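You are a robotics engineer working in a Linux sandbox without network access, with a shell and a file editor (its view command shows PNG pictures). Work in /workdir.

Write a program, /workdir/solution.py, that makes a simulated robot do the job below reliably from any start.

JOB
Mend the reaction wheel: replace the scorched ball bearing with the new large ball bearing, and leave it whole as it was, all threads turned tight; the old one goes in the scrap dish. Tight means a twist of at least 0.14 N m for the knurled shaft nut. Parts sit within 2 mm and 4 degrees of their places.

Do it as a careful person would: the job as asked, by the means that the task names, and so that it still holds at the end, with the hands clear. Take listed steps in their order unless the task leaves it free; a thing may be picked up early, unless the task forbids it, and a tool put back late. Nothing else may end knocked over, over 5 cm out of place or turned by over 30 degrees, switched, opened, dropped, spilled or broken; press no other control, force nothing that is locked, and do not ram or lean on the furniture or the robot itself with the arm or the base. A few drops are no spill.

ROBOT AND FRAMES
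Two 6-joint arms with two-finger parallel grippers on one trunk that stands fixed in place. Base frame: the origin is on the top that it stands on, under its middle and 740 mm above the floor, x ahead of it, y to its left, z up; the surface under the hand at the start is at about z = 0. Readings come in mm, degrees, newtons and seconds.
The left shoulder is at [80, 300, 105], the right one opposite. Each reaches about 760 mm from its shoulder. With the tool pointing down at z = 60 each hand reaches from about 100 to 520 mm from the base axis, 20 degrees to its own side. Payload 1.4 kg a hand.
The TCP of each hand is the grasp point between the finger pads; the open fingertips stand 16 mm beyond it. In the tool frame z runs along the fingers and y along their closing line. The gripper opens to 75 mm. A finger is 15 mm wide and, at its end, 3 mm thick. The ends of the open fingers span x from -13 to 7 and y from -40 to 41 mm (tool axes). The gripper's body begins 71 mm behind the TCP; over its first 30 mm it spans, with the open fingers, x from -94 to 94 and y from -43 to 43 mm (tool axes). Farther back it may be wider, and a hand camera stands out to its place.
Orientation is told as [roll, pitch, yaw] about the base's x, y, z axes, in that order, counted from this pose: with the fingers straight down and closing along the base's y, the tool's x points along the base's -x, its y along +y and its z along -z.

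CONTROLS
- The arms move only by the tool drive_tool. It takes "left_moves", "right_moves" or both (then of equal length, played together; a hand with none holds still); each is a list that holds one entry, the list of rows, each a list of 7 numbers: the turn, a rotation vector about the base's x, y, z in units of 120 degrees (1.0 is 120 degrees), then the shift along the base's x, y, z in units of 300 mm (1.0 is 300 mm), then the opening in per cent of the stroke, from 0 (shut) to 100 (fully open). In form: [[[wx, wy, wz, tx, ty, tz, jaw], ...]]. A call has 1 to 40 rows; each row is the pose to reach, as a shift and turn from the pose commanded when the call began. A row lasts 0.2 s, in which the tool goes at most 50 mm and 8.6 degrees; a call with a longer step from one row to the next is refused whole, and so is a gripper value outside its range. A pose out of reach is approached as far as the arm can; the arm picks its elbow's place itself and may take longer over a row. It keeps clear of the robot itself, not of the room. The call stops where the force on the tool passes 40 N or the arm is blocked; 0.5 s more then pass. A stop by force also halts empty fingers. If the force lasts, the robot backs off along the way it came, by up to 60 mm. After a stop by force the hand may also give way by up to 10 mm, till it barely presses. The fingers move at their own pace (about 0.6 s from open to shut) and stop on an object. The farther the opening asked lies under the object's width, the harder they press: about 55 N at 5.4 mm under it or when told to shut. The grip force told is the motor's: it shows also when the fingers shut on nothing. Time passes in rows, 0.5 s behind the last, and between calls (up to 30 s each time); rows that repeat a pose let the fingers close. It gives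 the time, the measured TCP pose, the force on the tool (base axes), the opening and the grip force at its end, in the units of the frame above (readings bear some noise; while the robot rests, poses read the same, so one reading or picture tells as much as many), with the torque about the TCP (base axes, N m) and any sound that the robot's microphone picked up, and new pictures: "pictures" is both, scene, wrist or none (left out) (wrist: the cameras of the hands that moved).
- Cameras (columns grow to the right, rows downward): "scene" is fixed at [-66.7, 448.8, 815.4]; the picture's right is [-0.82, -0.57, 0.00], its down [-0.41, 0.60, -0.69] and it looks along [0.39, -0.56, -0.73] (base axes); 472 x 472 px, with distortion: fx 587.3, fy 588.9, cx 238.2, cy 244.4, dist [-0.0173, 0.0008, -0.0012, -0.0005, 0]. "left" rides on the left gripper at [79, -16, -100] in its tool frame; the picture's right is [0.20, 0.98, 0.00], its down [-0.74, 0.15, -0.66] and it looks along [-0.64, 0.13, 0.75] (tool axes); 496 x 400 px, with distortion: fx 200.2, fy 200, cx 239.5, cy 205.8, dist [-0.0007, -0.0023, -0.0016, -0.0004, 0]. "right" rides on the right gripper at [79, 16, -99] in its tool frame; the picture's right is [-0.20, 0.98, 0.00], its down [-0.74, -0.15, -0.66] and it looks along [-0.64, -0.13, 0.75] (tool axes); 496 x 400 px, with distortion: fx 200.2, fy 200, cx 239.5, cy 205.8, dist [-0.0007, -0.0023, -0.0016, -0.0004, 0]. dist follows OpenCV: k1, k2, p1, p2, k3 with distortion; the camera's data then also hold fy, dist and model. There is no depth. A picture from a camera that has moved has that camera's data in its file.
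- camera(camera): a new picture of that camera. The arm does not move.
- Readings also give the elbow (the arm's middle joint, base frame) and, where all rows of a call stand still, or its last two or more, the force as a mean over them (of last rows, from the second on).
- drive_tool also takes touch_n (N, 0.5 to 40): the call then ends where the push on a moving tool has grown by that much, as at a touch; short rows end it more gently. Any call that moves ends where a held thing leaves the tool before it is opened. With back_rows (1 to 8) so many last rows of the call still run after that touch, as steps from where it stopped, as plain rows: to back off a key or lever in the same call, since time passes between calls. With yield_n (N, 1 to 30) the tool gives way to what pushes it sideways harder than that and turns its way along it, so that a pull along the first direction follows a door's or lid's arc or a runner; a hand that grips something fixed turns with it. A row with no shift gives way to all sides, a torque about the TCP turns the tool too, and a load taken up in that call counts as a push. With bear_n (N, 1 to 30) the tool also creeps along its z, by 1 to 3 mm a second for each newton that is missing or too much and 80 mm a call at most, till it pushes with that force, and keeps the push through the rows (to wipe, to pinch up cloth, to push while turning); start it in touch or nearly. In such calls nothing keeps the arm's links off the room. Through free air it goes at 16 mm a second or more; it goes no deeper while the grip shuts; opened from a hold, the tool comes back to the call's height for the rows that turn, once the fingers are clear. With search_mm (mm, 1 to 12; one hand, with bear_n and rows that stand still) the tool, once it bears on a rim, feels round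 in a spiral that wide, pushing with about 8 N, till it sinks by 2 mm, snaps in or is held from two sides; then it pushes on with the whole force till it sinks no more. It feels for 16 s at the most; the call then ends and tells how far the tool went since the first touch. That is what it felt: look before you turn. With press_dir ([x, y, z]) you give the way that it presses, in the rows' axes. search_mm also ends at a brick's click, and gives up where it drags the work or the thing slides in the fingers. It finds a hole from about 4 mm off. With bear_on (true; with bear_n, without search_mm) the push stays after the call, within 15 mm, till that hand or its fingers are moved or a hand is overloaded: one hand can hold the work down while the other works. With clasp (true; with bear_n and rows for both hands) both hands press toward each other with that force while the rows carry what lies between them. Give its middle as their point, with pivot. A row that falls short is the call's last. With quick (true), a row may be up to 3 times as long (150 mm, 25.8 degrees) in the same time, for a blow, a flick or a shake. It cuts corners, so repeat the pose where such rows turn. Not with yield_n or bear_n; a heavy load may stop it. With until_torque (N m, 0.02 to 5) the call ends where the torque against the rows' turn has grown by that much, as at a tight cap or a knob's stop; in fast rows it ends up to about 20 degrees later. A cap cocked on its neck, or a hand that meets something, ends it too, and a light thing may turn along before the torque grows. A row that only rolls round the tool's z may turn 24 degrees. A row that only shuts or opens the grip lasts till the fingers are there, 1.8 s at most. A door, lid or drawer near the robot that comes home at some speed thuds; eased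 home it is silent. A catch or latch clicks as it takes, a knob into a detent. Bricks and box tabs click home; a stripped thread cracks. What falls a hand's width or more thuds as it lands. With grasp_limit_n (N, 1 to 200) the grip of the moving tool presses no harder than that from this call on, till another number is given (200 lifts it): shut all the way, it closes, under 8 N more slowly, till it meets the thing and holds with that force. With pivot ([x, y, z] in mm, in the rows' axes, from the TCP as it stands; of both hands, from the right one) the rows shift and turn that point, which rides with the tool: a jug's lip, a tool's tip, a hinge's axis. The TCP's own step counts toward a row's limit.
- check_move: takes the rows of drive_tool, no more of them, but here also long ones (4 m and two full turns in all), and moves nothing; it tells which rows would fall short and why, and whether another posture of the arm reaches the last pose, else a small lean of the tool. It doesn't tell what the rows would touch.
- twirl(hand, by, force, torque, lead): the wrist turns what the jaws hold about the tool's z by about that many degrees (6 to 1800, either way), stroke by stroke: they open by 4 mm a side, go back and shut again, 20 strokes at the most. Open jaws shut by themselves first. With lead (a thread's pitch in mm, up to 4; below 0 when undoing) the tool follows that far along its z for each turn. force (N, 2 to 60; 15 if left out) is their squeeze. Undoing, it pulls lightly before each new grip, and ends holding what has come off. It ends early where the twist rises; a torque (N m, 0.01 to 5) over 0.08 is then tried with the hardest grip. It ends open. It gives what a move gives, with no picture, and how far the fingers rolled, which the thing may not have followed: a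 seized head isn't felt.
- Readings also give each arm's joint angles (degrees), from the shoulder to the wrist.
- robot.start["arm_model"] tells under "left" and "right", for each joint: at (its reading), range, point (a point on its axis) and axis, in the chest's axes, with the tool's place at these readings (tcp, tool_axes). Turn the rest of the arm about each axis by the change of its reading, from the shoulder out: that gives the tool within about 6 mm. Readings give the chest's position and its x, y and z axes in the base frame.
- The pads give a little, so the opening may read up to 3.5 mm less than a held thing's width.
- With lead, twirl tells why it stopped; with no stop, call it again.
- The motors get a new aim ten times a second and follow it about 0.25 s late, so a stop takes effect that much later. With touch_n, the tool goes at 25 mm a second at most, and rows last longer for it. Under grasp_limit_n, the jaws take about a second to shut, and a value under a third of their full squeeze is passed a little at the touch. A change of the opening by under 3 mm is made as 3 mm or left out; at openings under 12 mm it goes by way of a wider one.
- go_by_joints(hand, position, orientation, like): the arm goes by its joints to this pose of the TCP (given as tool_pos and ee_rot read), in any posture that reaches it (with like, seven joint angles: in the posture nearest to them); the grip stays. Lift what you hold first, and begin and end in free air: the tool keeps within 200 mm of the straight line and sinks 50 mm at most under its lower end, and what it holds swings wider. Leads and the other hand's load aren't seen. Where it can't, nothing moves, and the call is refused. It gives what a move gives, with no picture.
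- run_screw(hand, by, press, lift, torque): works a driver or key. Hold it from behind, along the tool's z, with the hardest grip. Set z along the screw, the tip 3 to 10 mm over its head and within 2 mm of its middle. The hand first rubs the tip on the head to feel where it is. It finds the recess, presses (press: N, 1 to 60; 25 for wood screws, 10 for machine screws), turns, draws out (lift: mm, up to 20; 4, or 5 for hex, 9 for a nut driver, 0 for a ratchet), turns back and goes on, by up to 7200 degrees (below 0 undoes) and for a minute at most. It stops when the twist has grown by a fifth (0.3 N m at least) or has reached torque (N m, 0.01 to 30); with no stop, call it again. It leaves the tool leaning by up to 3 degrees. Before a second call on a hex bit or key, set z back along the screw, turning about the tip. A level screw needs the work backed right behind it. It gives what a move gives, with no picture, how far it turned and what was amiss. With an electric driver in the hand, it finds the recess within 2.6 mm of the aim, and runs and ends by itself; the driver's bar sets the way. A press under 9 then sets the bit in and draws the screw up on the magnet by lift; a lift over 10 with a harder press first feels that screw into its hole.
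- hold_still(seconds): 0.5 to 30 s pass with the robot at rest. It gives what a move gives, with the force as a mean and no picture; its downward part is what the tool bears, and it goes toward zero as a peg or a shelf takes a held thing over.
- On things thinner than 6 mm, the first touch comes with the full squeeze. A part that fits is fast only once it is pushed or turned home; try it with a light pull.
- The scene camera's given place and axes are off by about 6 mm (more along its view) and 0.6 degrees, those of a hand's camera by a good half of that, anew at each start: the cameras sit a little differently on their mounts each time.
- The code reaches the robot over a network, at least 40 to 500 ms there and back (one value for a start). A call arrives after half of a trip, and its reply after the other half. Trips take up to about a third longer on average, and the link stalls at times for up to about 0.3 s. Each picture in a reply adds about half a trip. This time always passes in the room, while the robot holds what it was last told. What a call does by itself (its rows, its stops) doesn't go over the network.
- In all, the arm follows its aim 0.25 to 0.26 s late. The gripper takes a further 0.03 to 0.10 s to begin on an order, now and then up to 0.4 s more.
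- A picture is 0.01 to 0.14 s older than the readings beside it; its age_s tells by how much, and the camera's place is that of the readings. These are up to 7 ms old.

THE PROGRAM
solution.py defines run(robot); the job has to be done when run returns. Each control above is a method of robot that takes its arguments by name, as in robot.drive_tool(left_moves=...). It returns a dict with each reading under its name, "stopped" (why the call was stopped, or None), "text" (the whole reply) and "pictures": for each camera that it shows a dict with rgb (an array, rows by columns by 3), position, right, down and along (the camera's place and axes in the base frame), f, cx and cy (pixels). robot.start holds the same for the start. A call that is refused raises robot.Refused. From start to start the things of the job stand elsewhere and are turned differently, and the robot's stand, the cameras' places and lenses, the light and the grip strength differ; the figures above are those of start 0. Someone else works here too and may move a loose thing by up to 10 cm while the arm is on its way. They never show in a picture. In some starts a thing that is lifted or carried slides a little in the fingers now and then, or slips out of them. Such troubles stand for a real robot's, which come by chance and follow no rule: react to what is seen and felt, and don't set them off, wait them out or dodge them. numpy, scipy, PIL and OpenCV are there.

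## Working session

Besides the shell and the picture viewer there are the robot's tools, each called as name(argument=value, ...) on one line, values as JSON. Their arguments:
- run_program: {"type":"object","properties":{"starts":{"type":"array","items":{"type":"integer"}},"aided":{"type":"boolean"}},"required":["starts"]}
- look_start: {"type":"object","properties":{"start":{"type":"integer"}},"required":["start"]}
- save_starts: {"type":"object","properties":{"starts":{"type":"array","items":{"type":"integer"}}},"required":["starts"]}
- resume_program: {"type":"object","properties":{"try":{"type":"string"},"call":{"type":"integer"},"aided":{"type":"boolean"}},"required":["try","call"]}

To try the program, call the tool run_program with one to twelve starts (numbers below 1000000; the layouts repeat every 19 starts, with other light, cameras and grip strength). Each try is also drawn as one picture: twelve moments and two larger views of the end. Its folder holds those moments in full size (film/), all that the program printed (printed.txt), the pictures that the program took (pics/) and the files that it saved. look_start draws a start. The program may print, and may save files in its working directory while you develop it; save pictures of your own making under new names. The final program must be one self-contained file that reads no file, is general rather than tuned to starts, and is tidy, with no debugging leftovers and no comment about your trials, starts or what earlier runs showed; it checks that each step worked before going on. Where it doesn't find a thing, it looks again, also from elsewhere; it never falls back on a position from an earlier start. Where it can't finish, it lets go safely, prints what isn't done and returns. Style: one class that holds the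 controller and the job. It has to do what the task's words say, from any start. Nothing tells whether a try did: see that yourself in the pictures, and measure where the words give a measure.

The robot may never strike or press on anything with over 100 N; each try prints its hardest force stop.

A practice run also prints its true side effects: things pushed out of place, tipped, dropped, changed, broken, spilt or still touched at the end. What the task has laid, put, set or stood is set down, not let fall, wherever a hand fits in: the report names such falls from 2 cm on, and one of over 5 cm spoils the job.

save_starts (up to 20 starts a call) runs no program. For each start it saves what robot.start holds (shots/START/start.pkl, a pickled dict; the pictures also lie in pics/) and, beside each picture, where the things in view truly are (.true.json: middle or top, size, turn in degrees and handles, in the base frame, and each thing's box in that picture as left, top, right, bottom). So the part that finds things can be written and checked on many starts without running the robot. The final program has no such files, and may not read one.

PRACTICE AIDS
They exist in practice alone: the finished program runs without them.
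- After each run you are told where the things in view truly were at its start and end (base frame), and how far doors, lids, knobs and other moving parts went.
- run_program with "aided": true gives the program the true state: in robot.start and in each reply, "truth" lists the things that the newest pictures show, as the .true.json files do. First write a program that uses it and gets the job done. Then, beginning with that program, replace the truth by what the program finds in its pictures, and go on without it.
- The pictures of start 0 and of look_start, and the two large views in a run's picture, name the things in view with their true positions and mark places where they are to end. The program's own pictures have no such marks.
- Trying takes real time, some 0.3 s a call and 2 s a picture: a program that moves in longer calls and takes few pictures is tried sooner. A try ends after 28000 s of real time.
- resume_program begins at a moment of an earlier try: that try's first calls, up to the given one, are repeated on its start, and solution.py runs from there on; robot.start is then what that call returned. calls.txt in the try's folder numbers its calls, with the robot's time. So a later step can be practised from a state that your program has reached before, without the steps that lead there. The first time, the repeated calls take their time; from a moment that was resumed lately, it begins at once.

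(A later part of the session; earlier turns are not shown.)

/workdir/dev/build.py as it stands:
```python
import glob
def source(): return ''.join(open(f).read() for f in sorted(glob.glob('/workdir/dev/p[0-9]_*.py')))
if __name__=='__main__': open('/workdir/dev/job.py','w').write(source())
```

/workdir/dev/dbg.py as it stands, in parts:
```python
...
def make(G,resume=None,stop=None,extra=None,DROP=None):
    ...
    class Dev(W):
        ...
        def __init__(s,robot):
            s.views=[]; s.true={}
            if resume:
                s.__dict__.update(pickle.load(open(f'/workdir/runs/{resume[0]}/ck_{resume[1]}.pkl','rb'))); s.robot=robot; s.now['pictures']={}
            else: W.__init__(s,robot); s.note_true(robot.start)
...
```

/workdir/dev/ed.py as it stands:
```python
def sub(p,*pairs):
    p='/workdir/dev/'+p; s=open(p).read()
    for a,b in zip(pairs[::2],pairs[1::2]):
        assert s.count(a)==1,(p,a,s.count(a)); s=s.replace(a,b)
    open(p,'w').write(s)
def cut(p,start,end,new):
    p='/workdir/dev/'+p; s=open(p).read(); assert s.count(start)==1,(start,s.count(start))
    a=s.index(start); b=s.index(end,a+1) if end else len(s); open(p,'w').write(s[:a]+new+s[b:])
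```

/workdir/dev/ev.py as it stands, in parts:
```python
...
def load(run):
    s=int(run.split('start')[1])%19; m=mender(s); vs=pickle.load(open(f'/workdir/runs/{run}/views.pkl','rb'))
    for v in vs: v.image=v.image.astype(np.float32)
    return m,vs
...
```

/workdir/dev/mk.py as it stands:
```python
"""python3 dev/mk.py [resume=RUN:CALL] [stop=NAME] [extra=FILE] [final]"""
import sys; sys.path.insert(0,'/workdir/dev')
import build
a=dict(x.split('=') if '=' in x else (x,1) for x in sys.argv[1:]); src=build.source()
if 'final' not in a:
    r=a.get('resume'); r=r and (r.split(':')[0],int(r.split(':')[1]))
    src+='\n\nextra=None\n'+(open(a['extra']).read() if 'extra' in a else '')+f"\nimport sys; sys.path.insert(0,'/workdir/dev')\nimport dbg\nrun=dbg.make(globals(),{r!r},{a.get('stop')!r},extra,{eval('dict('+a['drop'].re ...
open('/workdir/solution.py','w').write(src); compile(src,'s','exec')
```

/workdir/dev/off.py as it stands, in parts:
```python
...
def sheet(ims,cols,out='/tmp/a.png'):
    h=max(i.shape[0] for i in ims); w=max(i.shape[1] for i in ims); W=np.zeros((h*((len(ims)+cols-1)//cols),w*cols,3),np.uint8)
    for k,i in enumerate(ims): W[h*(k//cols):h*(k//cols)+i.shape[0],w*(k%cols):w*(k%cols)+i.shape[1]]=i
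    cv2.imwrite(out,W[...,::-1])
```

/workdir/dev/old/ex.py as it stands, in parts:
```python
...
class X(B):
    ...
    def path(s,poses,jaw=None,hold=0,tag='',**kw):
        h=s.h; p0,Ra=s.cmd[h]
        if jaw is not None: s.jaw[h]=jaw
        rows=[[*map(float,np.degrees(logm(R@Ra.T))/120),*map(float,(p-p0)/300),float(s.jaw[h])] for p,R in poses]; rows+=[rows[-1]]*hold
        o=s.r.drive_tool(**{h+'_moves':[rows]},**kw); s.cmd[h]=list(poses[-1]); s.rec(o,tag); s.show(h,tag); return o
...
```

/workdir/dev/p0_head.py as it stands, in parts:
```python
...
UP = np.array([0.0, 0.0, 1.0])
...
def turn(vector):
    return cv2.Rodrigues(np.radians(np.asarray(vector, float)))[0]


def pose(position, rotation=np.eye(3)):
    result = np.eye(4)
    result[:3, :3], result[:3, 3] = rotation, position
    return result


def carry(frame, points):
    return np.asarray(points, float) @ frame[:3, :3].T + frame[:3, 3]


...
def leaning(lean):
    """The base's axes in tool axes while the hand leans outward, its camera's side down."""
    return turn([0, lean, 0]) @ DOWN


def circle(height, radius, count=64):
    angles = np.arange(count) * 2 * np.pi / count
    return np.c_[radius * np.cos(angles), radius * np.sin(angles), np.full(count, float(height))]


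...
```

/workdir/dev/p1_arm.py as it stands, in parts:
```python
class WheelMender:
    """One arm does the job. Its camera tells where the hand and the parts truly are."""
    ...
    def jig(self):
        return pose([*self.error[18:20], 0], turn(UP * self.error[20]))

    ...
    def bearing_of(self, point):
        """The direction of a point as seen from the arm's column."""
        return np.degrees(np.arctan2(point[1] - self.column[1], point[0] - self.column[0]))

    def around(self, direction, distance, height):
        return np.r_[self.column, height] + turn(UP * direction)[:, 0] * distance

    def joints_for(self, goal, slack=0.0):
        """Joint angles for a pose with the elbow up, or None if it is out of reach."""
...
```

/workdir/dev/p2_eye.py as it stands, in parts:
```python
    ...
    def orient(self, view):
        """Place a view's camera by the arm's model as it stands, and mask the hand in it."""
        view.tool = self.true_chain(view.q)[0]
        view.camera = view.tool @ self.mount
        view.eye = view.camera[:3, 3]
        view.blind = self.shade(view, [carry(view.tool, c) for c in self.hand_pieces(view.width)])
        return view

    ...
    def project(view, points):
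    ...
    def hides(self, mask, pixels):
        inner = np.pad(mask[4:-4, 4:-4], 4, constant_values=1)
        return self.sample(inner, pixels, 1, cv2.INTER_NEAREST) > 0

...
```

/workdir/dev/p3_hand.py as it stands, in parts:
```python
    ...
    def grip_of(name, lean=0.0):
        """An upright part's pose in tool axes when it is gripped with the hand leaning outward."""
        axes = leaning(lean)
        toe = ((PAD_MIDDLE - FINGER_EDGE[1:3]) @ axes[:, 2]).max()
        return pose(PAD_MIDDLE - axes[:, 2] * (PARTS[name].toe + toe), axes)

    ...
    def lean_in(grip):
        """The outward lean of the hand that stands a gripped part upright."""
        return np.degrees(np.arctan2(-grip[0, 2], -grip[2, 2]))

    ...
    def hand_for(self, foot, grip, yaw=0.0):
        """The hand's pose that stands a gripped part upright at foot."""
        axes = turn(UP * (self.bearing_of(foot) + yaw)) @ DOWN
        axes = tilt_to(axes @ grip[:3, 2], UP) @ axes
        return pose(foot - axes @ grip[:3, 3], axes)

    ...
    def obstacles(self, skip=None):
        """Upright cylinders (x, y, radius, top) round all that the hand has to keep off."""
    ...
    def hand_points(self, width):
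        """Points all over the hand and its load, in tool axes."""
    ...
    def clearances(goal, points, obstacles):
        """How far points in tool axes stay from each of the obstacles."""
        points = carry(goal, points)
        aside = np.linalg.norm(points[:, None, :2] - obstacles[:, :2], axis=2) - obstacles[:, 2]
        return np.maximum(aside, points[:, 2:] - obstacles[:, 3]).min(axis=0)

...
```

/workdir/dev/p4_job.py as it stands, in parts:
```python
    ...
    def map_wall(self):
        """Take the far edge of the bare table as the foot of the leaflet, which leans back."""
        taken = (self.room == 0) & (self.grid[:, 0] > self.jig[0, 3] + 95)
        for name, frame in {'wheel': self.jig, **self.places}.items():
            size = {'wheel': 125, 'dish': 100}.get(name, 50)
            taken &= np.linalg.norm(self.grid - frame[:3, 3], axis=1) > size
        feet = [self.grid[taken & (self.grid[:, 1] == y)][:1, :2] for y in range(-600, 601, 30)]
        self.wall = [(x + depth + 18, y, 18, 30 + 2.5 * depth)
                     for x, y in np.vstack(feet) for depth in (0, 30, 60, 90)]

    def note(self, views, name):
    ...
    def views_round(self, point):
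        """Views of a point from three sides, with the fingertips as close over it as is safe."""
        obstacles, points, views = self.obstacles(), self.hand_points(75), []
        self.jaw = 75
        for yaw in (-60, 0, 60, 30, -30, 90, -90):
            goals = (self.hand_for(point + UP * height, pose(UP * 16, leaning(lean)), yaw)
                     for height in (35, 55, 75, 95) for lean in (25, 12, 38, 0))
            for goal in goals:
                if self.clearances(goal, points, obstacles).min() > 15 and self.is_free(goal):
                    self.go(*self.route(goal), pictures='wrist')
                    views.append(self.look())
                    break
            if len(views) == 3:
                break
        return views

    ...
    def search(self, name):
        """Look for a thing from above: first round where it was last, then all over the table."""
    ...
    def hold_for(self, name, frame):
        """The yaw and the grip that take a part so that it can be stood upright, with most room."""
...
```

```bash
cd /workdir/dev; cat > env.py <<'E'
import sys,glob,re; sys.path.insert(0,'/workdir/dev')
from off import *
def ck(run,n=None):
    fs=sorted(glob.glob(f'/workdir/runs/{run}/ck_*.pkl'),key=lambda f:int(re.search(r'ck_(\d+)',f).group(1)))
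    f=fs[-1] if n is None else f'/workdir/runs/{run}/ck_{n}.pkl'
    m=WheelMender.__new__(WheelMender); m.__dict__.update(pickle.load(open(f,'rb'))); return m
if __name__=='__main__':
    m=ck('031_start29')
    for yaw in (0,45,90):
        for lean in (-35,-20,0,12,25,35,45,55):
            ok=[d for d in range(60,760,10) if m.joints_for(m.hand_for(m.around(-40,d,0),m.grip_of('new bearing',lean),yaw)) is not None]
            ok2=[d for d in range(60,760,10) if m.joints_for(m.hand_for(m.around(-40,d,45),m.grip_of('new bearing',lean),yaw)) is not None]
            print('yaw',yaw,'lean',lean,ok[:1],ok[-1:],'raised',ok2[:1],ok2[-1:])
    for run,rel in (('031_start29',(154,-151)),('031_start27',(-149,-307)),('031_start37',(-144,16))):
        m=ck(run); p=m.jig[:3,3]+[*rel,10]; ob=m.obstacles(); pts=m.hand_points(75)
        print(run,'dist',np.linalg.norm(p[:2]-m.column).round())
        for yaw in (-60,0,60):
            for h in (35,95):
                for lean in (38,12,-15):
                    g=m.hand_for(p+UP*h,pose(UP*16,leaning(lean)),yaw); c=m.clearances(g,pts,ob)
                    print('  ',yaw,h,lean,'clear',c.min().round(),ob[c.argmin()].round(),'joints',m.joints_for(g) is not None)
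E
python3 env.py
```

```text
yaw 0 lean -35 [60] [260] raised [60] [200]
yaw 0 lean -20 [60] [350] raised [60] [300]
yaw 0 lean 0 [60] [460] raised [60] [440]
yaw 0 lean 12 [60] [520] raised [60] [500]
yaw 0 lean 25 [60] [570] raised [60] [560]
yaw 0 lean 35 [100] [620] raised [70] [610]
yaw 0 lean 45 [140] [660] raised [120] [650]
yaw 0 lean 55 [250] [700] raised [170] [690]
yaw 45 lean -35 [60] [310] raised [60] [260]
yaw 45 lean -20 [60] [390] raised [60] [350]
yaw 45 lean 0 [60] [480] raised [60] [450]
yaw 45 lean 12 [60] [510] raised [60] [500]
yaw 45 lean 25 [60] [560] raised [60] [540]
yaw 45 lean 35 [70] [590] raised [90] [570]
yaw 45 lean 45 [100] [620] raised [110] [600]
yaw 45 lean 55 [140] [650] raised [140] [640]
yaw 90 lean -35 [60] [480] raised [60] [460]
yaw 90 lean -20 [60] [500] raised [60] [470]
yaw 90 lean 0 [60] [510] raised [60] [480]
yaw 90 lean 12 [60] [510] raised [60] [480]
yaw 90 lean 25 [90] [500] raised [90] [470]
yaw 90 lean 35 [180] [490] raised [180] [460]
yaw 90 lean 45 [290] [480] raised [290] [440]
yaw 90 lean 55 [450] [450] raised [] []
031_start29 dist 552.0
   -60 35 38 clear -17.0 [493.  30.  18. 105.] joints True
   -60 35 12 clear -15.0 [453. -30.  18. 180.] joints False
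   -60 35 -15 clear -15.0 [ 438. -240.   18.  105.] joints False
   -60 95 38 clear -16.0 [473. -90.  18. 255.] joints False
   -60 95 12 clear -11.0 [473. -60.  18. 255.] joints False
   -60 95 -15 clear -12.0 [473. -90.  18. 255.] joints False
   0 35 38 clear -16.0 [443. -90.  18. 180.] joints True
   0 35 12 clear -18.0 [443. -90.  18. 180.] joints False
   0 35 -15 clear -18.0 [443. -90.  18. 180.] joints False
   0 95 38 clear -16.0 [443. -90.  18. 180.] joints True
   0 95 12 clear -18.0 [443. -90.  18. 180.] joints False
   0 95 -15 clear -18.0 [443. -90.  18. 180.] joints False
   60 35 38 clear -14.0 [443. -60.  18. 180.] joints True
   60 35 12 clear -16.0 [443. -60.  18. 180.] joints False
   60 35 -15 clear -14.0 [473. -60.  18. 255.] joints False
   60 95 38 clear -4.0 [413. -90.  18. 105.] joints False
   60 95 12 clear -15.0 [443. -60.  18. 180.] joints False
   60 95 -15 clear -14.0 [473. -60.  18. 255.] joints False
031_start27 dist 537.0
   -60 35 38 clear -3.0 [  60. -300.   62.  900.] joints True
   -60 35 12 clear -49.0 [  60. -300.   62.  900.] joints False
   -60 35 -15 clear -58.0 [  60. -300.   62.  900.] joints False
   -60 95 38 clear -3.0 [  60. -300.   62.  900.] joints False
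   -60 95 12 clear -49.0 [  60. -300.   62.  900.] joints False
   -60 95 -15 clear -58.0 [  60. -300.   62.  900.] joints False
   0 35 38 clear -35.0 [  60. -300.   62.  900.] joints True
   0 35 12 clear -62.0 [  60. -300.   62.  900.] joints False
   0 35 -15 clear -58.0 [  60. -300.   62.  900.] joints False
   0 95 38 clear -35.0 [  60. -300.   62.  900.] joints True
   0 95 12 clear -62.0 [  60. -300.   62.  900.] joints False
   0 95 -15 clear -58.0 [  60. -300.   62.  900.] joints False
   60 35 38 clear -42.0 [  60. -300.   62.  900.] joints True
   60 35 12 clear -42.0 [  60. -300.   62.  900.] joints False
   60 35 -15 clear -18.0 [  60. -300.   62.  900.] joints False
   60 95 38 clear -42.0 [  60. -300.   62.  900.] joints False
   60 95 12 clear -42.0 [  60. -300.   62.  900.] joints False
   60 95 -15 clear -18.0 [  60. -300.   62.  900.] joints False
031_start37 dist 131.0
   -60 35 38 clear -12.0 [ 60. 300.  62. 900.] joints True
   -60 35 12 clear 3.0 [ 60. 300.  62. 900.] joints True
   -60 35 -15 clear 14.0 [ 60. 300.  62. 900.] joints True
   -60 95 38 clear -12.0 [ 60. 300.  62. 900.] joints False
   -60 95 12 clear 3.0 [ 60. 300.  62. 900.] joints True
   -60 95 -15 clear 14.0 [ 60. 300.  62. 900.] joints False
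   0 35 38 clear -61.0 [ 60. 300.  62. 900.] joints True
   0 35 12 clear -59.0 [ 60. 300.  62. 900.] joints True
   0 35 -15 clear -8.0 [ 60. 300.  62. 900.] joints True
   0 95 38 clear -61.0 [ 60. 300.  62. 900.] joints True
   0 95 12 clear -59.0 [ 60. 300.  62. 900.] joints True
   0 95 -15 clear -8.0 [ 60. 300.  62. 900.] joints False
   60 35 38 clear -12.0 [ 60. 300.  62. 900.] joints True
   60 35 12 clear 3.0 [ 60. 300.  62. 900.] joints True
   60 35 -15 clear 1.0 [287. 182.  30.  86.] joints True
   60 95 38 clear -12.0 [ 60. 300.  62. 900.] joints False
   60 95 12 clear 3.0 [ 60. 300.  62. 900.] joints True
   60 95 -15 clear 14.0 [ 60. 300.  62. 900.] joints False
```

```bash
cd /workdir/runs; python3 - <<'E'
import cv2,numpy as np,glob
ims=[]
for r in (24,25,27,29,39,37):
    f=sorted(glob.glob(f'031_start{r}/film/*.png'))[-1]
    im=cv2.resize(cv2.imread(f)[:,120:520],None,fx=1.5,fy=1.5,interpolation=cv2.INTER_CUBIC); cv2.putText(im,str(r),(5,25),0,0.9,(0,255,255),2); ims.append(im)
cv2.imwrite('/tmp/a.png',np.vstack([np.hstack(ims[:3]),np.hstack(ims[3:])]))
E
```

```text
(no output)
```

View /tmp/a.png

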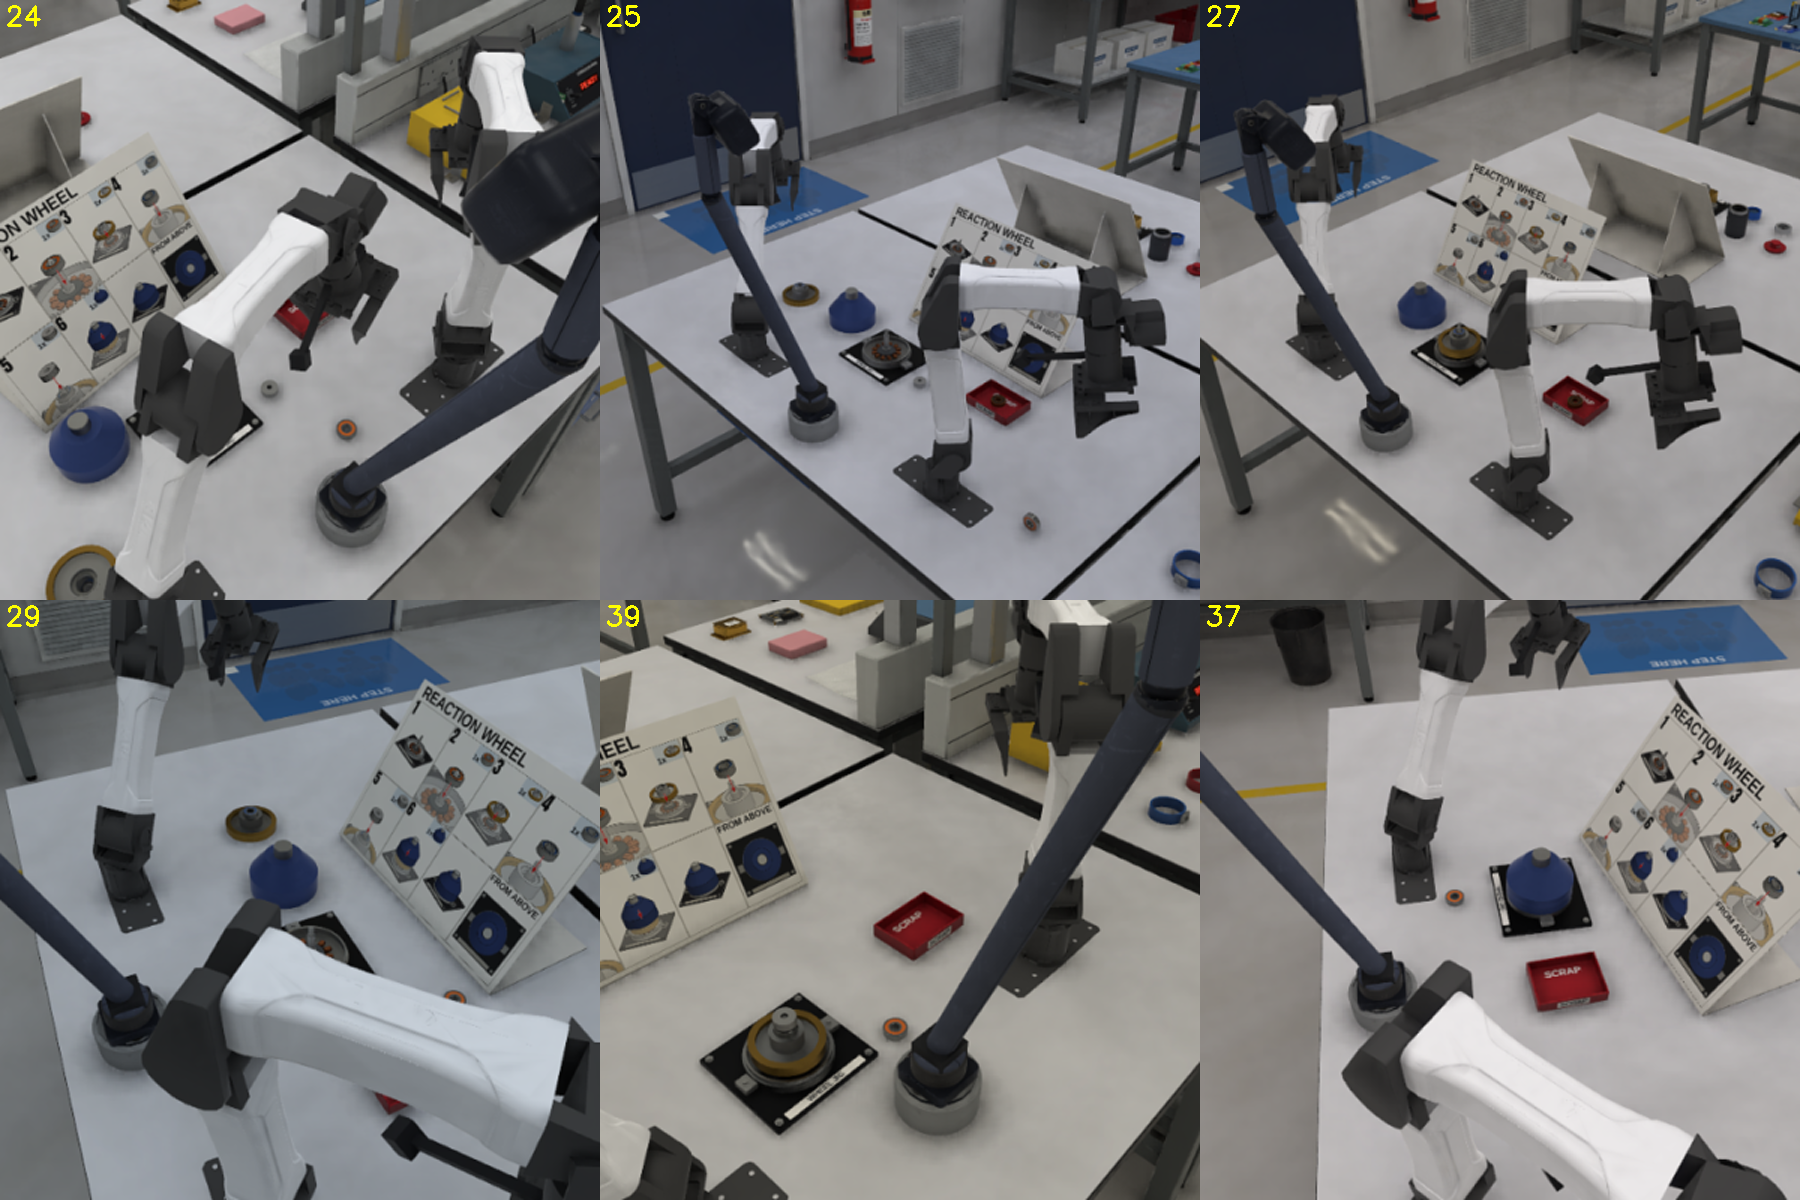

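```bash
cd /workdir; grep -n -B22 -A14 "cut short" runs/031_start30/log.txt | grep -v " reg " | cut -c1-190 | head -50; cd dev; cat > /tmp/w.py <<'E'
import sys,glob,re; sys.path.insert(0,'/workdir/dev')
from env import *
ims=[]
L={'031_start29':(556,86,-85),'031_start27':(539,156,-91),'031_start39':(474,-15,-78),'031_start32':(476,170,-92),'031_start37':(512,130,-78),'031_start22':(489,-29,-88)}
for run,(lx,ly,la) in L.items():
    m=ck(run); im=np.repeat(((m.room>0).reshape(300,-1)*200).astype(np.uint8)[...,None],3,2); im=cv2.resize(im,None,fx=2.5,fy=2.5,interpolation=0)
    P=lambda x,y:(int(x/2),int((y+750)/2))
    for x,y,r,t in m.wall:
        if t==30: cv2.circle(im,P(x,y),9,(255,0,0),1)
    R=turn(UP*la)[:2,:2]; c=[np.array([lx,ly])+R@[a*210,b*96] for a,b in ((1,1),(1,-1),(-1,-1),(-1,1))]
    cv2.polylines(im,[np.array([P(*p) for p in c])],True,(0,160,0),2); cv2.circle(im,P(*m.jig[:2,3]),28,(0,0,255),2)
    im=im[::-1].copy(); cv2.putText(im,run[4:],(5,20),0,0.6,(255,255,0),2); ims.append(im[:650])
sheet(ims,6)
E
python3 /tmp/w.py
```

```text
106- 54 t152 go [0.8 0.6 89.6] miss [0.6 -0.4 0.3 -0.1 -0.1 0.1] F [2.0 -1.8 1.8] Tz 0.05 w 43.9 {'jaw': 44}
108-     nut height 5.41 guess 5.57
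109- 55 jaw 0 -> 26.5 50.6 moved [-0.1 0.0 0.1 -0.0 -0.0 -0.3]
110- 56 t158 go [0.5 -0.7 90.1] miss [-0.6 0.1 0.4 -0.0 -0.2 0.1] F [1.7 0.1 0.5] Tz -0.03 w 26.5 
111- 57 t163 go [0.8 0.6 90.2] miss [-1.2 0.4 -0.6 -0.1 0.1 0.1] F [-0.1 -0.7 1.4] Tz 0.02 w 43.5 {'jaw': 44}
113-     nut height 6.15 guess 6.17
114- 58 t164 go [0.8 0.6 90.2] miss [0.2 0.1 0.6 -0.0 -0.0 0.1] F [0.5 -0.4 0.8] Tz -0.02 w 43.5 
116-     nut height 6.28 guess 6.15
117- 59 jaw 0 -> 26.5 50.8 moved [-0.6 0.1 0.2 -0.2 -0.1 -0.0]
118- 60 t169 go [0.7 -0.3 90.5] miss [-0.1 0.2 0.3 0.0 0.1 0.1] F [2.1 -0.8 -0.4] Tz -0.02 w 26.2 
119- 61 t170 go [0.7 -0.3 92.5] miss [-3.5 5.3 -9.7 1.6 1.6 -0.3] F [-0.1 0.5 -1.9] Tz -0.03 w 26.2 {'push': 6}
120- 62 t172 go [0.7 -0.3 105.4] miss [-0.2 1.8 -0.1 0.3 -0.4 0.3] F [0.0 -0.2 -0.8] Tz 0.05 w 26.2 
121- 63 t174 go [-0.6 -0.6 105.4] miss [-0.3 0.3 0.4 -0.1 -0.3 0.0] F [1.2 0.0 -1.0] Tz 0.08 w 26.2 
122- 65 t178 go [-96.9 -114.2 34.4] miss [0.2 0.1 2.2 -0.1 -0.0 0.4] F [-0.4 -0.2 0.3] Tz 0.01 w 26.2 
124-     fit nut 27 0.64 at [-95.72 -112.00 15.45] tilt [0.4 -0.4] moved [-0.6 0.0 0.5 0.4 0.0] sd [0.44 0.69 0.84 0.76 0.68]
125-     fit nut 24 0.55 at [-91.91 -118.34 7.88] tilt [-2.2 5.6] moved [-0.6 1.7 3.0 -0.2 0.0] sd [0.66 1.05 1.19 1.31 1.14]
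126- 66 t180 go [-95.8 -114.1 17.9] miss [1.2 -0.6 -2.2 -0.3 -0.3 0.1] F [0.5 0.1 4.4] Tz -0.01 w 26.2 {'push': -1.5}
127-   !! 67 stopped in row 1 (left hand): the force on the tool passed its limit at 40 N (the readings are from after the stop); the commanded pose is now the measured one ['stops so far: 1
128:Trying again, as a move was cut short: stopped in row 1 (left hand): the force on the tool passed its limit at 40 N (the readings are from after the stop); the commanded pose is now the 
129-== recover: checkpoint 67 t=181 bias [0.15 -0.22 -0.18 0.17 -0.14 0.14] lag [0.35 0.54 0.57 0.15 0.25 0.57] err [0.1 0.2 -0.6 -1.3 -2.2 1.6] jig [276.2 173.5 -0.3] {'dish': '[-17 -239]',
130-   TRUTH large bal [-197 -74] z0 tilt0 | wheel cov [43 138] z0 tilt0 | scrap dis [-23 -241] z0 tilt0 | flywheel [0 0] z27 tilt0 | small bal [0 0] z54 tilt0 | knurled s [-95 -113] z0 tilt
131-   !! 68 None ['stops so far: 1, the hardest at 40 N']
132- 68 jaw 50.4 -> 50.0 0.0 moved [1.2 0.2 0.0 0.2 -0.4 0.0]
133-   !! 69 None ['stops so far: 1, the hardest at 40 N']
134- 69 t185 go [-94.4 -112.4 140.0] miss [-0.7 1.4 -0.4 0.1 0.0 -0.0] F [-0.8 1.2 -1.5] Tz -0.05 w 50.3 
135-== recovered: checkpoint 69 t=185 bias [0.15 -0.22 -0.18 0.17 -0.14 0.14] lag [0.35 0.54 0.57 0.15 0.25 0.57] err [0.1 0.2 -0.6 -1.3 -2.2 1.6] jig [276.2 173.5 -0.3] {'dish': '[-17 -239]
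136-   TRUTH large bal [-197 -74] z0 tilt0 | wheel cov [43 138] z0 tilt0 | scrap dis [-23 -241] z0 tilt0 | flywheel [0 0] z27 tilt0 | small bal [0 0] z54 tilt0 | knurled s [-95 -113] z0 tilt
137-== take the flywheel off: checkpoint 69 t=185 bias [0.15 -0.22 -0.18 0.17 -0.14 0.14] lag [0.35 0.54 0.57 0.15 0.25 0.57] err [0.1 0.2 -0.6 -1.3 -2.2 1.6] jig [276.2 173.5 -0.3] {'dish':
138-   TRUTH large bal [-197 -74] z0 tilt0 | wheel cov [43 138] z0 tilt0 | scrap dis [-23 -241] z0 tilt0 | flywheel [0 0] z27 tilt0 | small bal [0 0] z54 tilt0 | knurled s [-95 -113] z0 tilt
139-   !! 70 None ['stops so far: 1, the hardest at 40 N']
140- 70 t188 go [-0.9 0.5 101.0] miss [1.4 1.2 -0.2 0.0 -0.5 0.0] F [-0.3 -1.0 -0.2] Tz 0.05 w 59.2 
142-   !! 71 None ['stops so far: 1, the hardest at 40 N']
```

View /tmp/a.png

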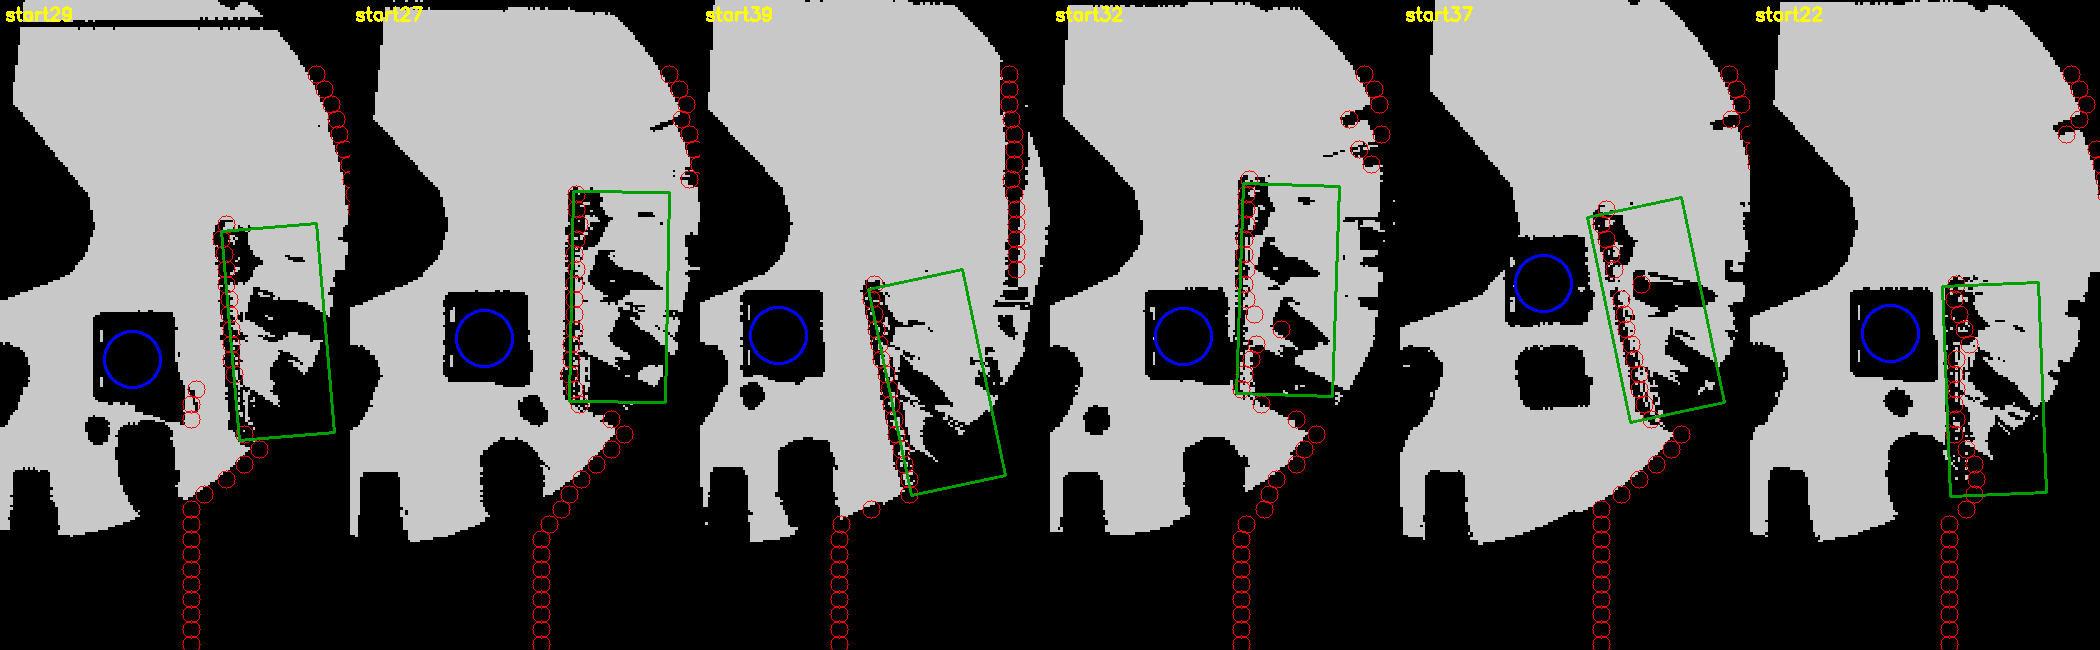

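```bash
cd /workdir/dev; python3 - <<'E'
from ed import *
sub('p4_job.py',
"""        feet = [self.grid[taken & (self.grid[:, 1] == y)][:1, :2] for y in range(-600, 601, 30)]
        self.wall = [(x + depth + 18, y, 18, 30 + 2.5 * depth)
                     for x, y in np.vstack(feet) for depth in (0, 30, 60, 90)]
""",
"""        rows = np.arange(-600, 601, 30)
        feet = [self.grid[taken & (self.grid[:, 1] == y), 0].min(initial=700) for y in rows]
        self.wall = [(x + depth + 18, y, 18, 30 + 2.5 * depth)
                     for x, y in zip(ndimage.median_filter(feet, 7), rows) if x < 700
                     for depth in (0, 30, 60, 90)]
""",
"""        self.jaw = 75
        for yaw in (-60, 0, 60, 30, -30, 90, -90):
            goals = (self.hand_for(point + UP * height, pose(UP * 16, leaning(lean)), yaw)
                     for height in (35, 55, 75, 95) for lean in (25, 12, 38, 0))
""",
"""        self.jaw, outward = 75, turn(UP * self.bearing_of(point))[:, 0]
        for shift, yaw in product((0, 45, -45, -90), (-60, 0, 60, 30, -30, 90, -90)):
            tips = (point + outward * shift + UP * height for height in (35, 55, 75, 95))
            goals = (self.hand_for(tip, pose(UP * 16, leaning(lean)), yaw)
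                     for tip in tips for lean in (25, 12, 38, 0, -15))
""")
E
cat > /tmp/w2.py <<'E'
import sys,glob,re; sys.path.insert(0,'/workdir/dev')
from env import *
from ev import load
_,vs=load('031_start37'); v0=vs[0]
def free(s,g):
    if s.joints_for(g) is None: return False
    P=carry(g,s.hand_points(75)); return np.linalg.norm(P[:,:2],axis=1).min()>45 and np.linalg.norm(P[:,:2]-s.column,axis=1).min()>70
WheelMender.is_free=free
WheelMender.route=lambda s,g:[g]
def go(s,g,**k): s.q=s.joints_for(g)
WheelMender.go=go
def look(s):
    v=copy.copy(v0); v.q=s.q; v.width=75; return s.orient(v)
WheelMender.look=look
for run,rel in (('031_start29',(154,-151)),('031_start27',(-149,-307)),('031_start37',(-144,16)),('031_start24',(-115,252))):
    m=ck(run); m.map_wall(); p=m.jig[:3,3]+[*rel,10]; vv=m.views_round(p)
    print(run,[(int(np.linalg.norm(v.eye-p)),(~m.hides(v.blind,m.project(v,p+circle(0,14,12))[None])).mean().round(2)) for v in vv])
    try: y,g=m.hold_for('new bearing',pose(p*[1,1,0])); print('   hold',y,m.lean_in(g))
    except RuntimeError as e: print('   ',e)
E
python3 /tmp/w2.py; sed -i 's/m=ck(run); im=/m=ck(run); m.map_wall(); im=/' /tmp/w.py; python3 /tmp/w.py
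```

```text
031_start29 [(176, np.float64(1.0)), (153, np.float64(1.0)), (210, np.float64(1.0))]
   hold 30 35.0
031_start27 [(192, np.float64(1.0)), (218, np.float64(0.58)), (244, np.float64(1.0))]
   hold -45 35.0
031_start37 [(153, np.float64(1.0)), (185, np.float64(1.0)), (152, np.float64(1.0))]
   hold -60 -0.0
031_start24 [(150, np.float64(1.0)), (172, np.float64(1.0)), (159, np.float64(1.0))]
   hold 75 -29.999999999999996
```

View /tmp/a.png

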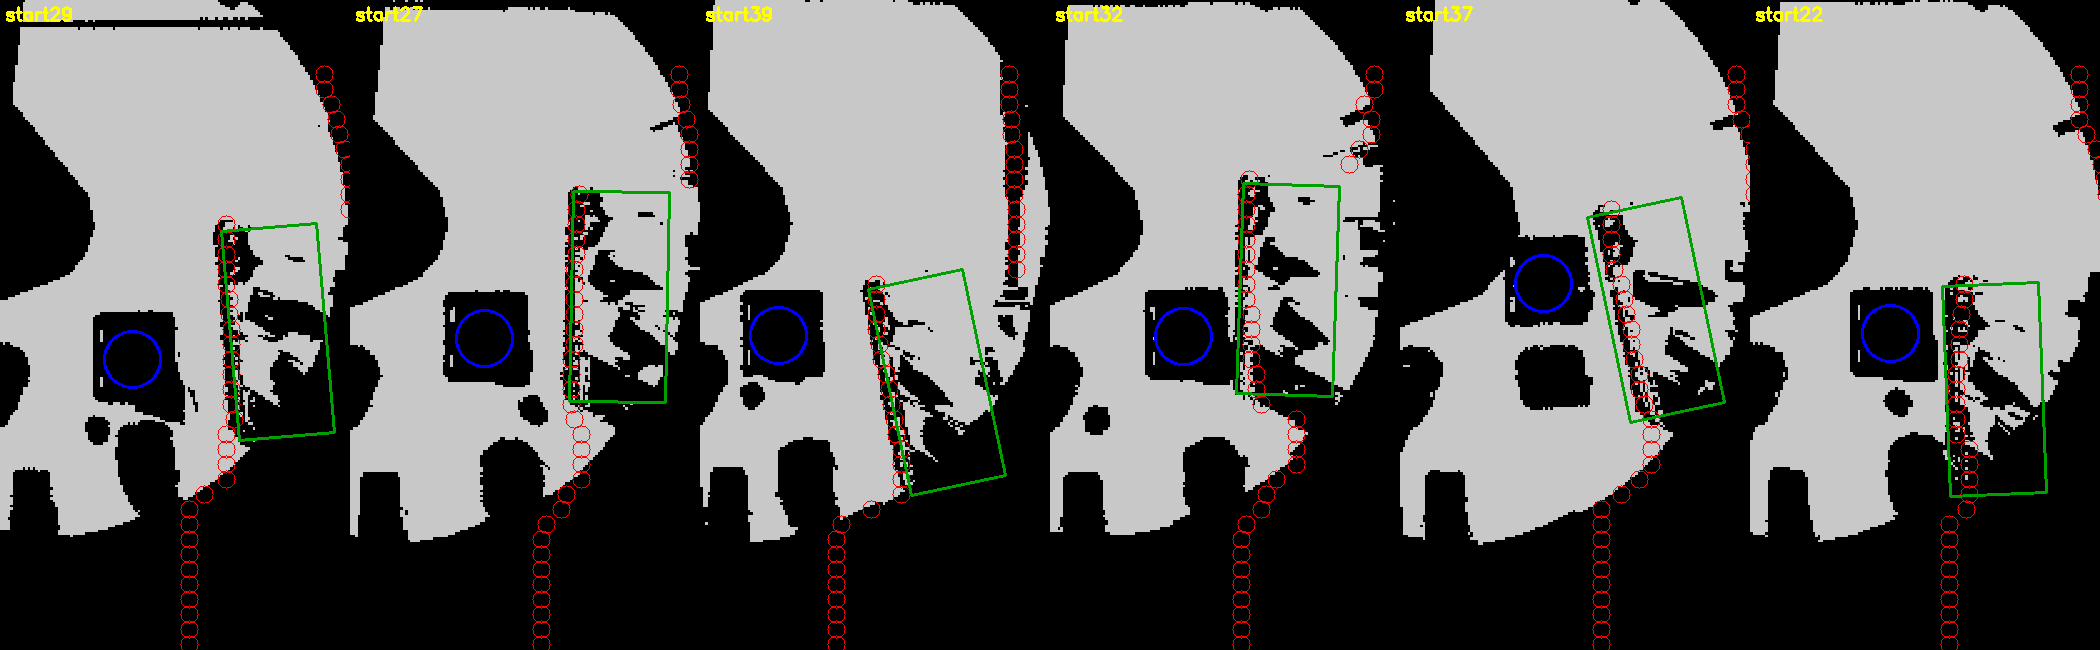

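```bash
cd /workdir; grep "^== rec" runs/031_start29/log.txt | head -3 | cut -c1-60; grep "^== rec" runs/031_start27/log.txt | head -5 | cut -c1-60; cd dev; sed -i "s/s.robot=robot; s.now\['pictures'\]={}/s.robot=robot; s.now['pictures']={}; s.map_wall()/" dbg.py; grep -c "s.map_wall()" dbg.py
```

```text
== recover: checkpoint 105 t=214 bias [0.05 0.37 -0.45 -0.81
== recovered: checkpoint 108 t=218 bias [0.06 0.45 -0.24 -0.
== recover: checkpoint 170 t=301 bias [0.06 -0.32 0.75 -0.20
== recover: checkpoint 126 t=269 bias [0.06 -0.10 -0.02 -0.1
== recovered: checkpoint 129 t=272 bias [0.02 0.01 -0.16 0.0
== recover: checkpoint 152 t=308 bias [0.02 0.04 -0.05 -0.06
== recovered: checkpoint 155 t=312 bias [-0.02 0.03 -0.21 0.
== recover: checkpoint 217 t=421 bias [-0.07 0.18 -0.08 0.07
1
```

```bash
cd /workdir/dev; python3 mk.py resume=031_start29:108; sed -n 106,110p ../runs/031_start29/calls.txt; wc -l ../runs/031_start29/calls.txt
```

```text
106 215.3 s drive_tool
107 216.5 s drive_tool
108 217.5 s drive_tool
109 217.7 s check_move
110 222.0 s drive_tool
497 ../runs/031_start29/calls.txt
```

resume_program(try="031_start29", call=108, aided=true)

```text
start 29: the program ran to its end; ended at 540 s after 162 calls; force stops 0; side effects: none; picture: runs/032_start29/film.png
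truly, at the start (base frame, mm): large ball bearing middle [194.0, -114.0, 5.0], turned 148.0 degrees; wheel cover middle [270.0, 30.0, 61.0], turned -90.0 degrees; scrap dish middle [292.0, -178.0, 11.0], turned -87.0 degrees; leaflet middle [556.0, 86.0, 133.0], turned -85.0 degrees
truly, at the end (base frame, mm): wheel cover middle [270.0, 30.0, 61.0], turned -89.0 degrees; scorched ball bearing middle [295.0, -179.0, 9.0], turned -101.0 degrees; scrap dish inside top [292.0, -178.0, 4.0], turned -87.0 degrees; scrap dish middle [292.0, -178.0, 11.0], turned -87.0 degrees; metal wrist band middle [197.0, -770.0, 30.0], turned -90.0 degrees; leaflet middle [556.0, 86.0, 133.0], turned -85.0 degrees
## inspect new bearing 108-120 at [4 -4] est [155 -152 8] tilt 1 true [154 -151 5] tilt 0
## hold new bearing yaw 30 lean 35
Trying again, as the nut slipped out of the fingers.
== recover: checkpoint 179 t=334 bia
   TRUTH large bal [0 0] z26 tilt0 | wheel cov [30 174] z0 tilt0 | scrap dis [22 -208] z0 tilt0 | flywheel [0 0] z27 tilt0 | small bal [0 0] z54 tilt0 | knurled s [-169 -34] z0 tilt0 | scorched  [25 -209] z4 tilt0
## inspect nut 182-188 at [-1 -0] est - true [-169 -34 7] tilt 0
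## inspect nut 190-196 at [-169 -33] est [-170 -33 9] tilt 1 true [-169 -34 7] tilt 0
## hold nut yaw 30 lean -5
The wheel is mended.
   TRUTH large bal [0 0] z26 tilt0 | wheel cov [0 0] z18 tilt0 | scrap dis [22 -208] z0 tilt0 | flywheel [0 0] z27 tilt0 | small bal [0 0] z54 tilt0 | knurled s [0 0] z65 tilt0 | scorched  [25 -209] z4 tilt0
```

```bash
cd /workdir/dev; python3 mk.py resume=031_start27:155
```

```text
(no output)
```

resume_program(try="031_start27", call=155, aided=true)

```text
start 27: the program ran to its end; ended at 369 s after 49 calls; force stops 0; side effects: none; picture: runs/033_start27/film.png
truly, at the start (base frame, mm): large ball bearing middle [361.0, -66.0, 5.0], turned 98.0 degrees; wheel cover middle [270.0, 80.0, 61.0], turned -90.0 degrees; scrap dish inside top [320.0, -210.0, 4.0], turned -90.0 degrees; scrap dish middle [320.0, -210.0, 11.0], turned -90.0 degrees; leaflet middle [539.0, 156.0, 133.0], turned -91.0 degrees
truly, at the end (base frame, mm): flywheel middle [270.0, 80.0, 41.0], turned -91.0 degrees; knurled shaft nut middle [121.0, -227.0, 14.0], turned -141.0 degrees; wheel cover middle [310.0, 251.0, 43.0], turned -55.0 degrees; scorched ball bearing middle [318.0, -211.0, 9.0], turned -106.0 degrees; scrap dish inside top [320.0, -210.0, 4.0], turned -90.0 degrees; scrap dish middle [320.0, -210.0, 11.0], turned -90.0 degrees; metal wrist band middle [197.0, -720.0, 30.0], turned -90.0 degrees; wrist band tester test button middle [347.0, -835.0, 83.0], slid to -0.0 (shut 0.0, open 5.0); metal wrist band middle [197.0, -862.0, 30.0], turned -60.0 degrees
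truly, parts that move: wrist band tester test button slides from 0 (shut) to 5 (open) mm: -0 at the start, -0 to -0 on the way, -0 at the end
## inspect nut 155-161 at [-2 -9] est - true [-149 -307 14] tilt 90
## inspect nut 163-169 at [-160 -300] est [-152 -308 17] tilt 89 true [-149 -307 14] tilt 90
Trying again, as the nut is out of reach.
== recover: checkpoint 172 t=347 bia
   TRUTH large bal [0 0] z26 tilt0 | wheel cov [40 171] z0 tilt0 | scrap dis [50 -290] z0 tilt0 | flywheel [0 0] z27 tilt0 | small bal [0 0] z54 tilt1 | knurled s [-149 -307] z-6 tilt90 | scorched  [48 -291] z4 tilt0
Trying again, as the nut is out of reach.
== recover: checkpoint 177 t=351 bia
   TRUTH large bal [0 0] z26 tilt0 | wheel cov [40 171] z0 tilt0 | scrap dis [50 -290] z0 tilt0 | flywheel [0 0] z27 tilt0 | small bal [0 0] z54 tilt1 | knurled s [-149 -307] z-6 tilt90 | scorched  [48 -291] z4 tilt0
Trying again, as the nut is out of reach.
== recover: checkpoint 182 t=354 bia
   TRUTH large bal [0 0] z26 tilt0 | wheel cov [40 171] z0 tilt0 | scrap dis [50 -290] z0 tilt0 | flywheel [0 0] z27 tilt0 | small bal [0 0] z54 tilt1 | knurled s [-149 -307] z-6 tilt90 | scorched  [48 -291] z4 tilt0
Trying again, as the nut is out of reach.
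== recover: checkpoint 187 t=357 bia
   TRUTH large bal [0 0] z26 tilt0 | wheel cov [40 171] z0 tilt0 | scrap dis [50 -290] z0 tilt0 | flywheel [0 0] z27 tilt0 | small bal [0 0] z54 tilt1 | knurled s [-149 -307] z-6 tilt90 | scorched  [48 -291] z4 tilt0
Trying again, as the nut is out of reach.
== recover: checkpoint 192 t=360 bia
   TRUTH large bal [0 0] z26 tilt0 | wheel cov [40 171] z0 tilt0 | scrap dis [50 -290] z0 tilt0 | flywheel [0 0] z27 tilt0 | small bal [0 0] z54 tilt1 | knurled s [-149 -307] z-6 tilt90 | scorched  [48 -291] z4 tilt0
Trying again, as the nut is out of reach.
== recover: checkpoint 197 t=363 bia
   TRUTH large bal [0 0] z26 tilt0 | wheel cov [40 171] z0 tilt0 | scrap dis [50 -290] z0 tilt0 | flywheel [0 0] z27 tilt0 | small bal [0 0] z54 tilt1 | knurled s [-149 -307] z-6 tilt90 | scorched  [48 -291] z4 tilt0
Stopped, as the nut is out of reach. Not done: tighten the nut, fit the cover, see that the old bearing is still in the dish.
   TRUTH large bal [0 0] z26 tilt0 | wheel cov [40 171] z0 tilt0 | scrap dis [50 -290] z0 tilt0 | flywheel [0 0] z27 tilt0 | small bal [0 0] z54 tilt1 | knurled s [-149 -307] z-6 tilt90 | scorched  [48 -291] z4 tilt0
```

```bash
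cd /workdir/dev; python3 mk.py
```

```text
(no output)
```

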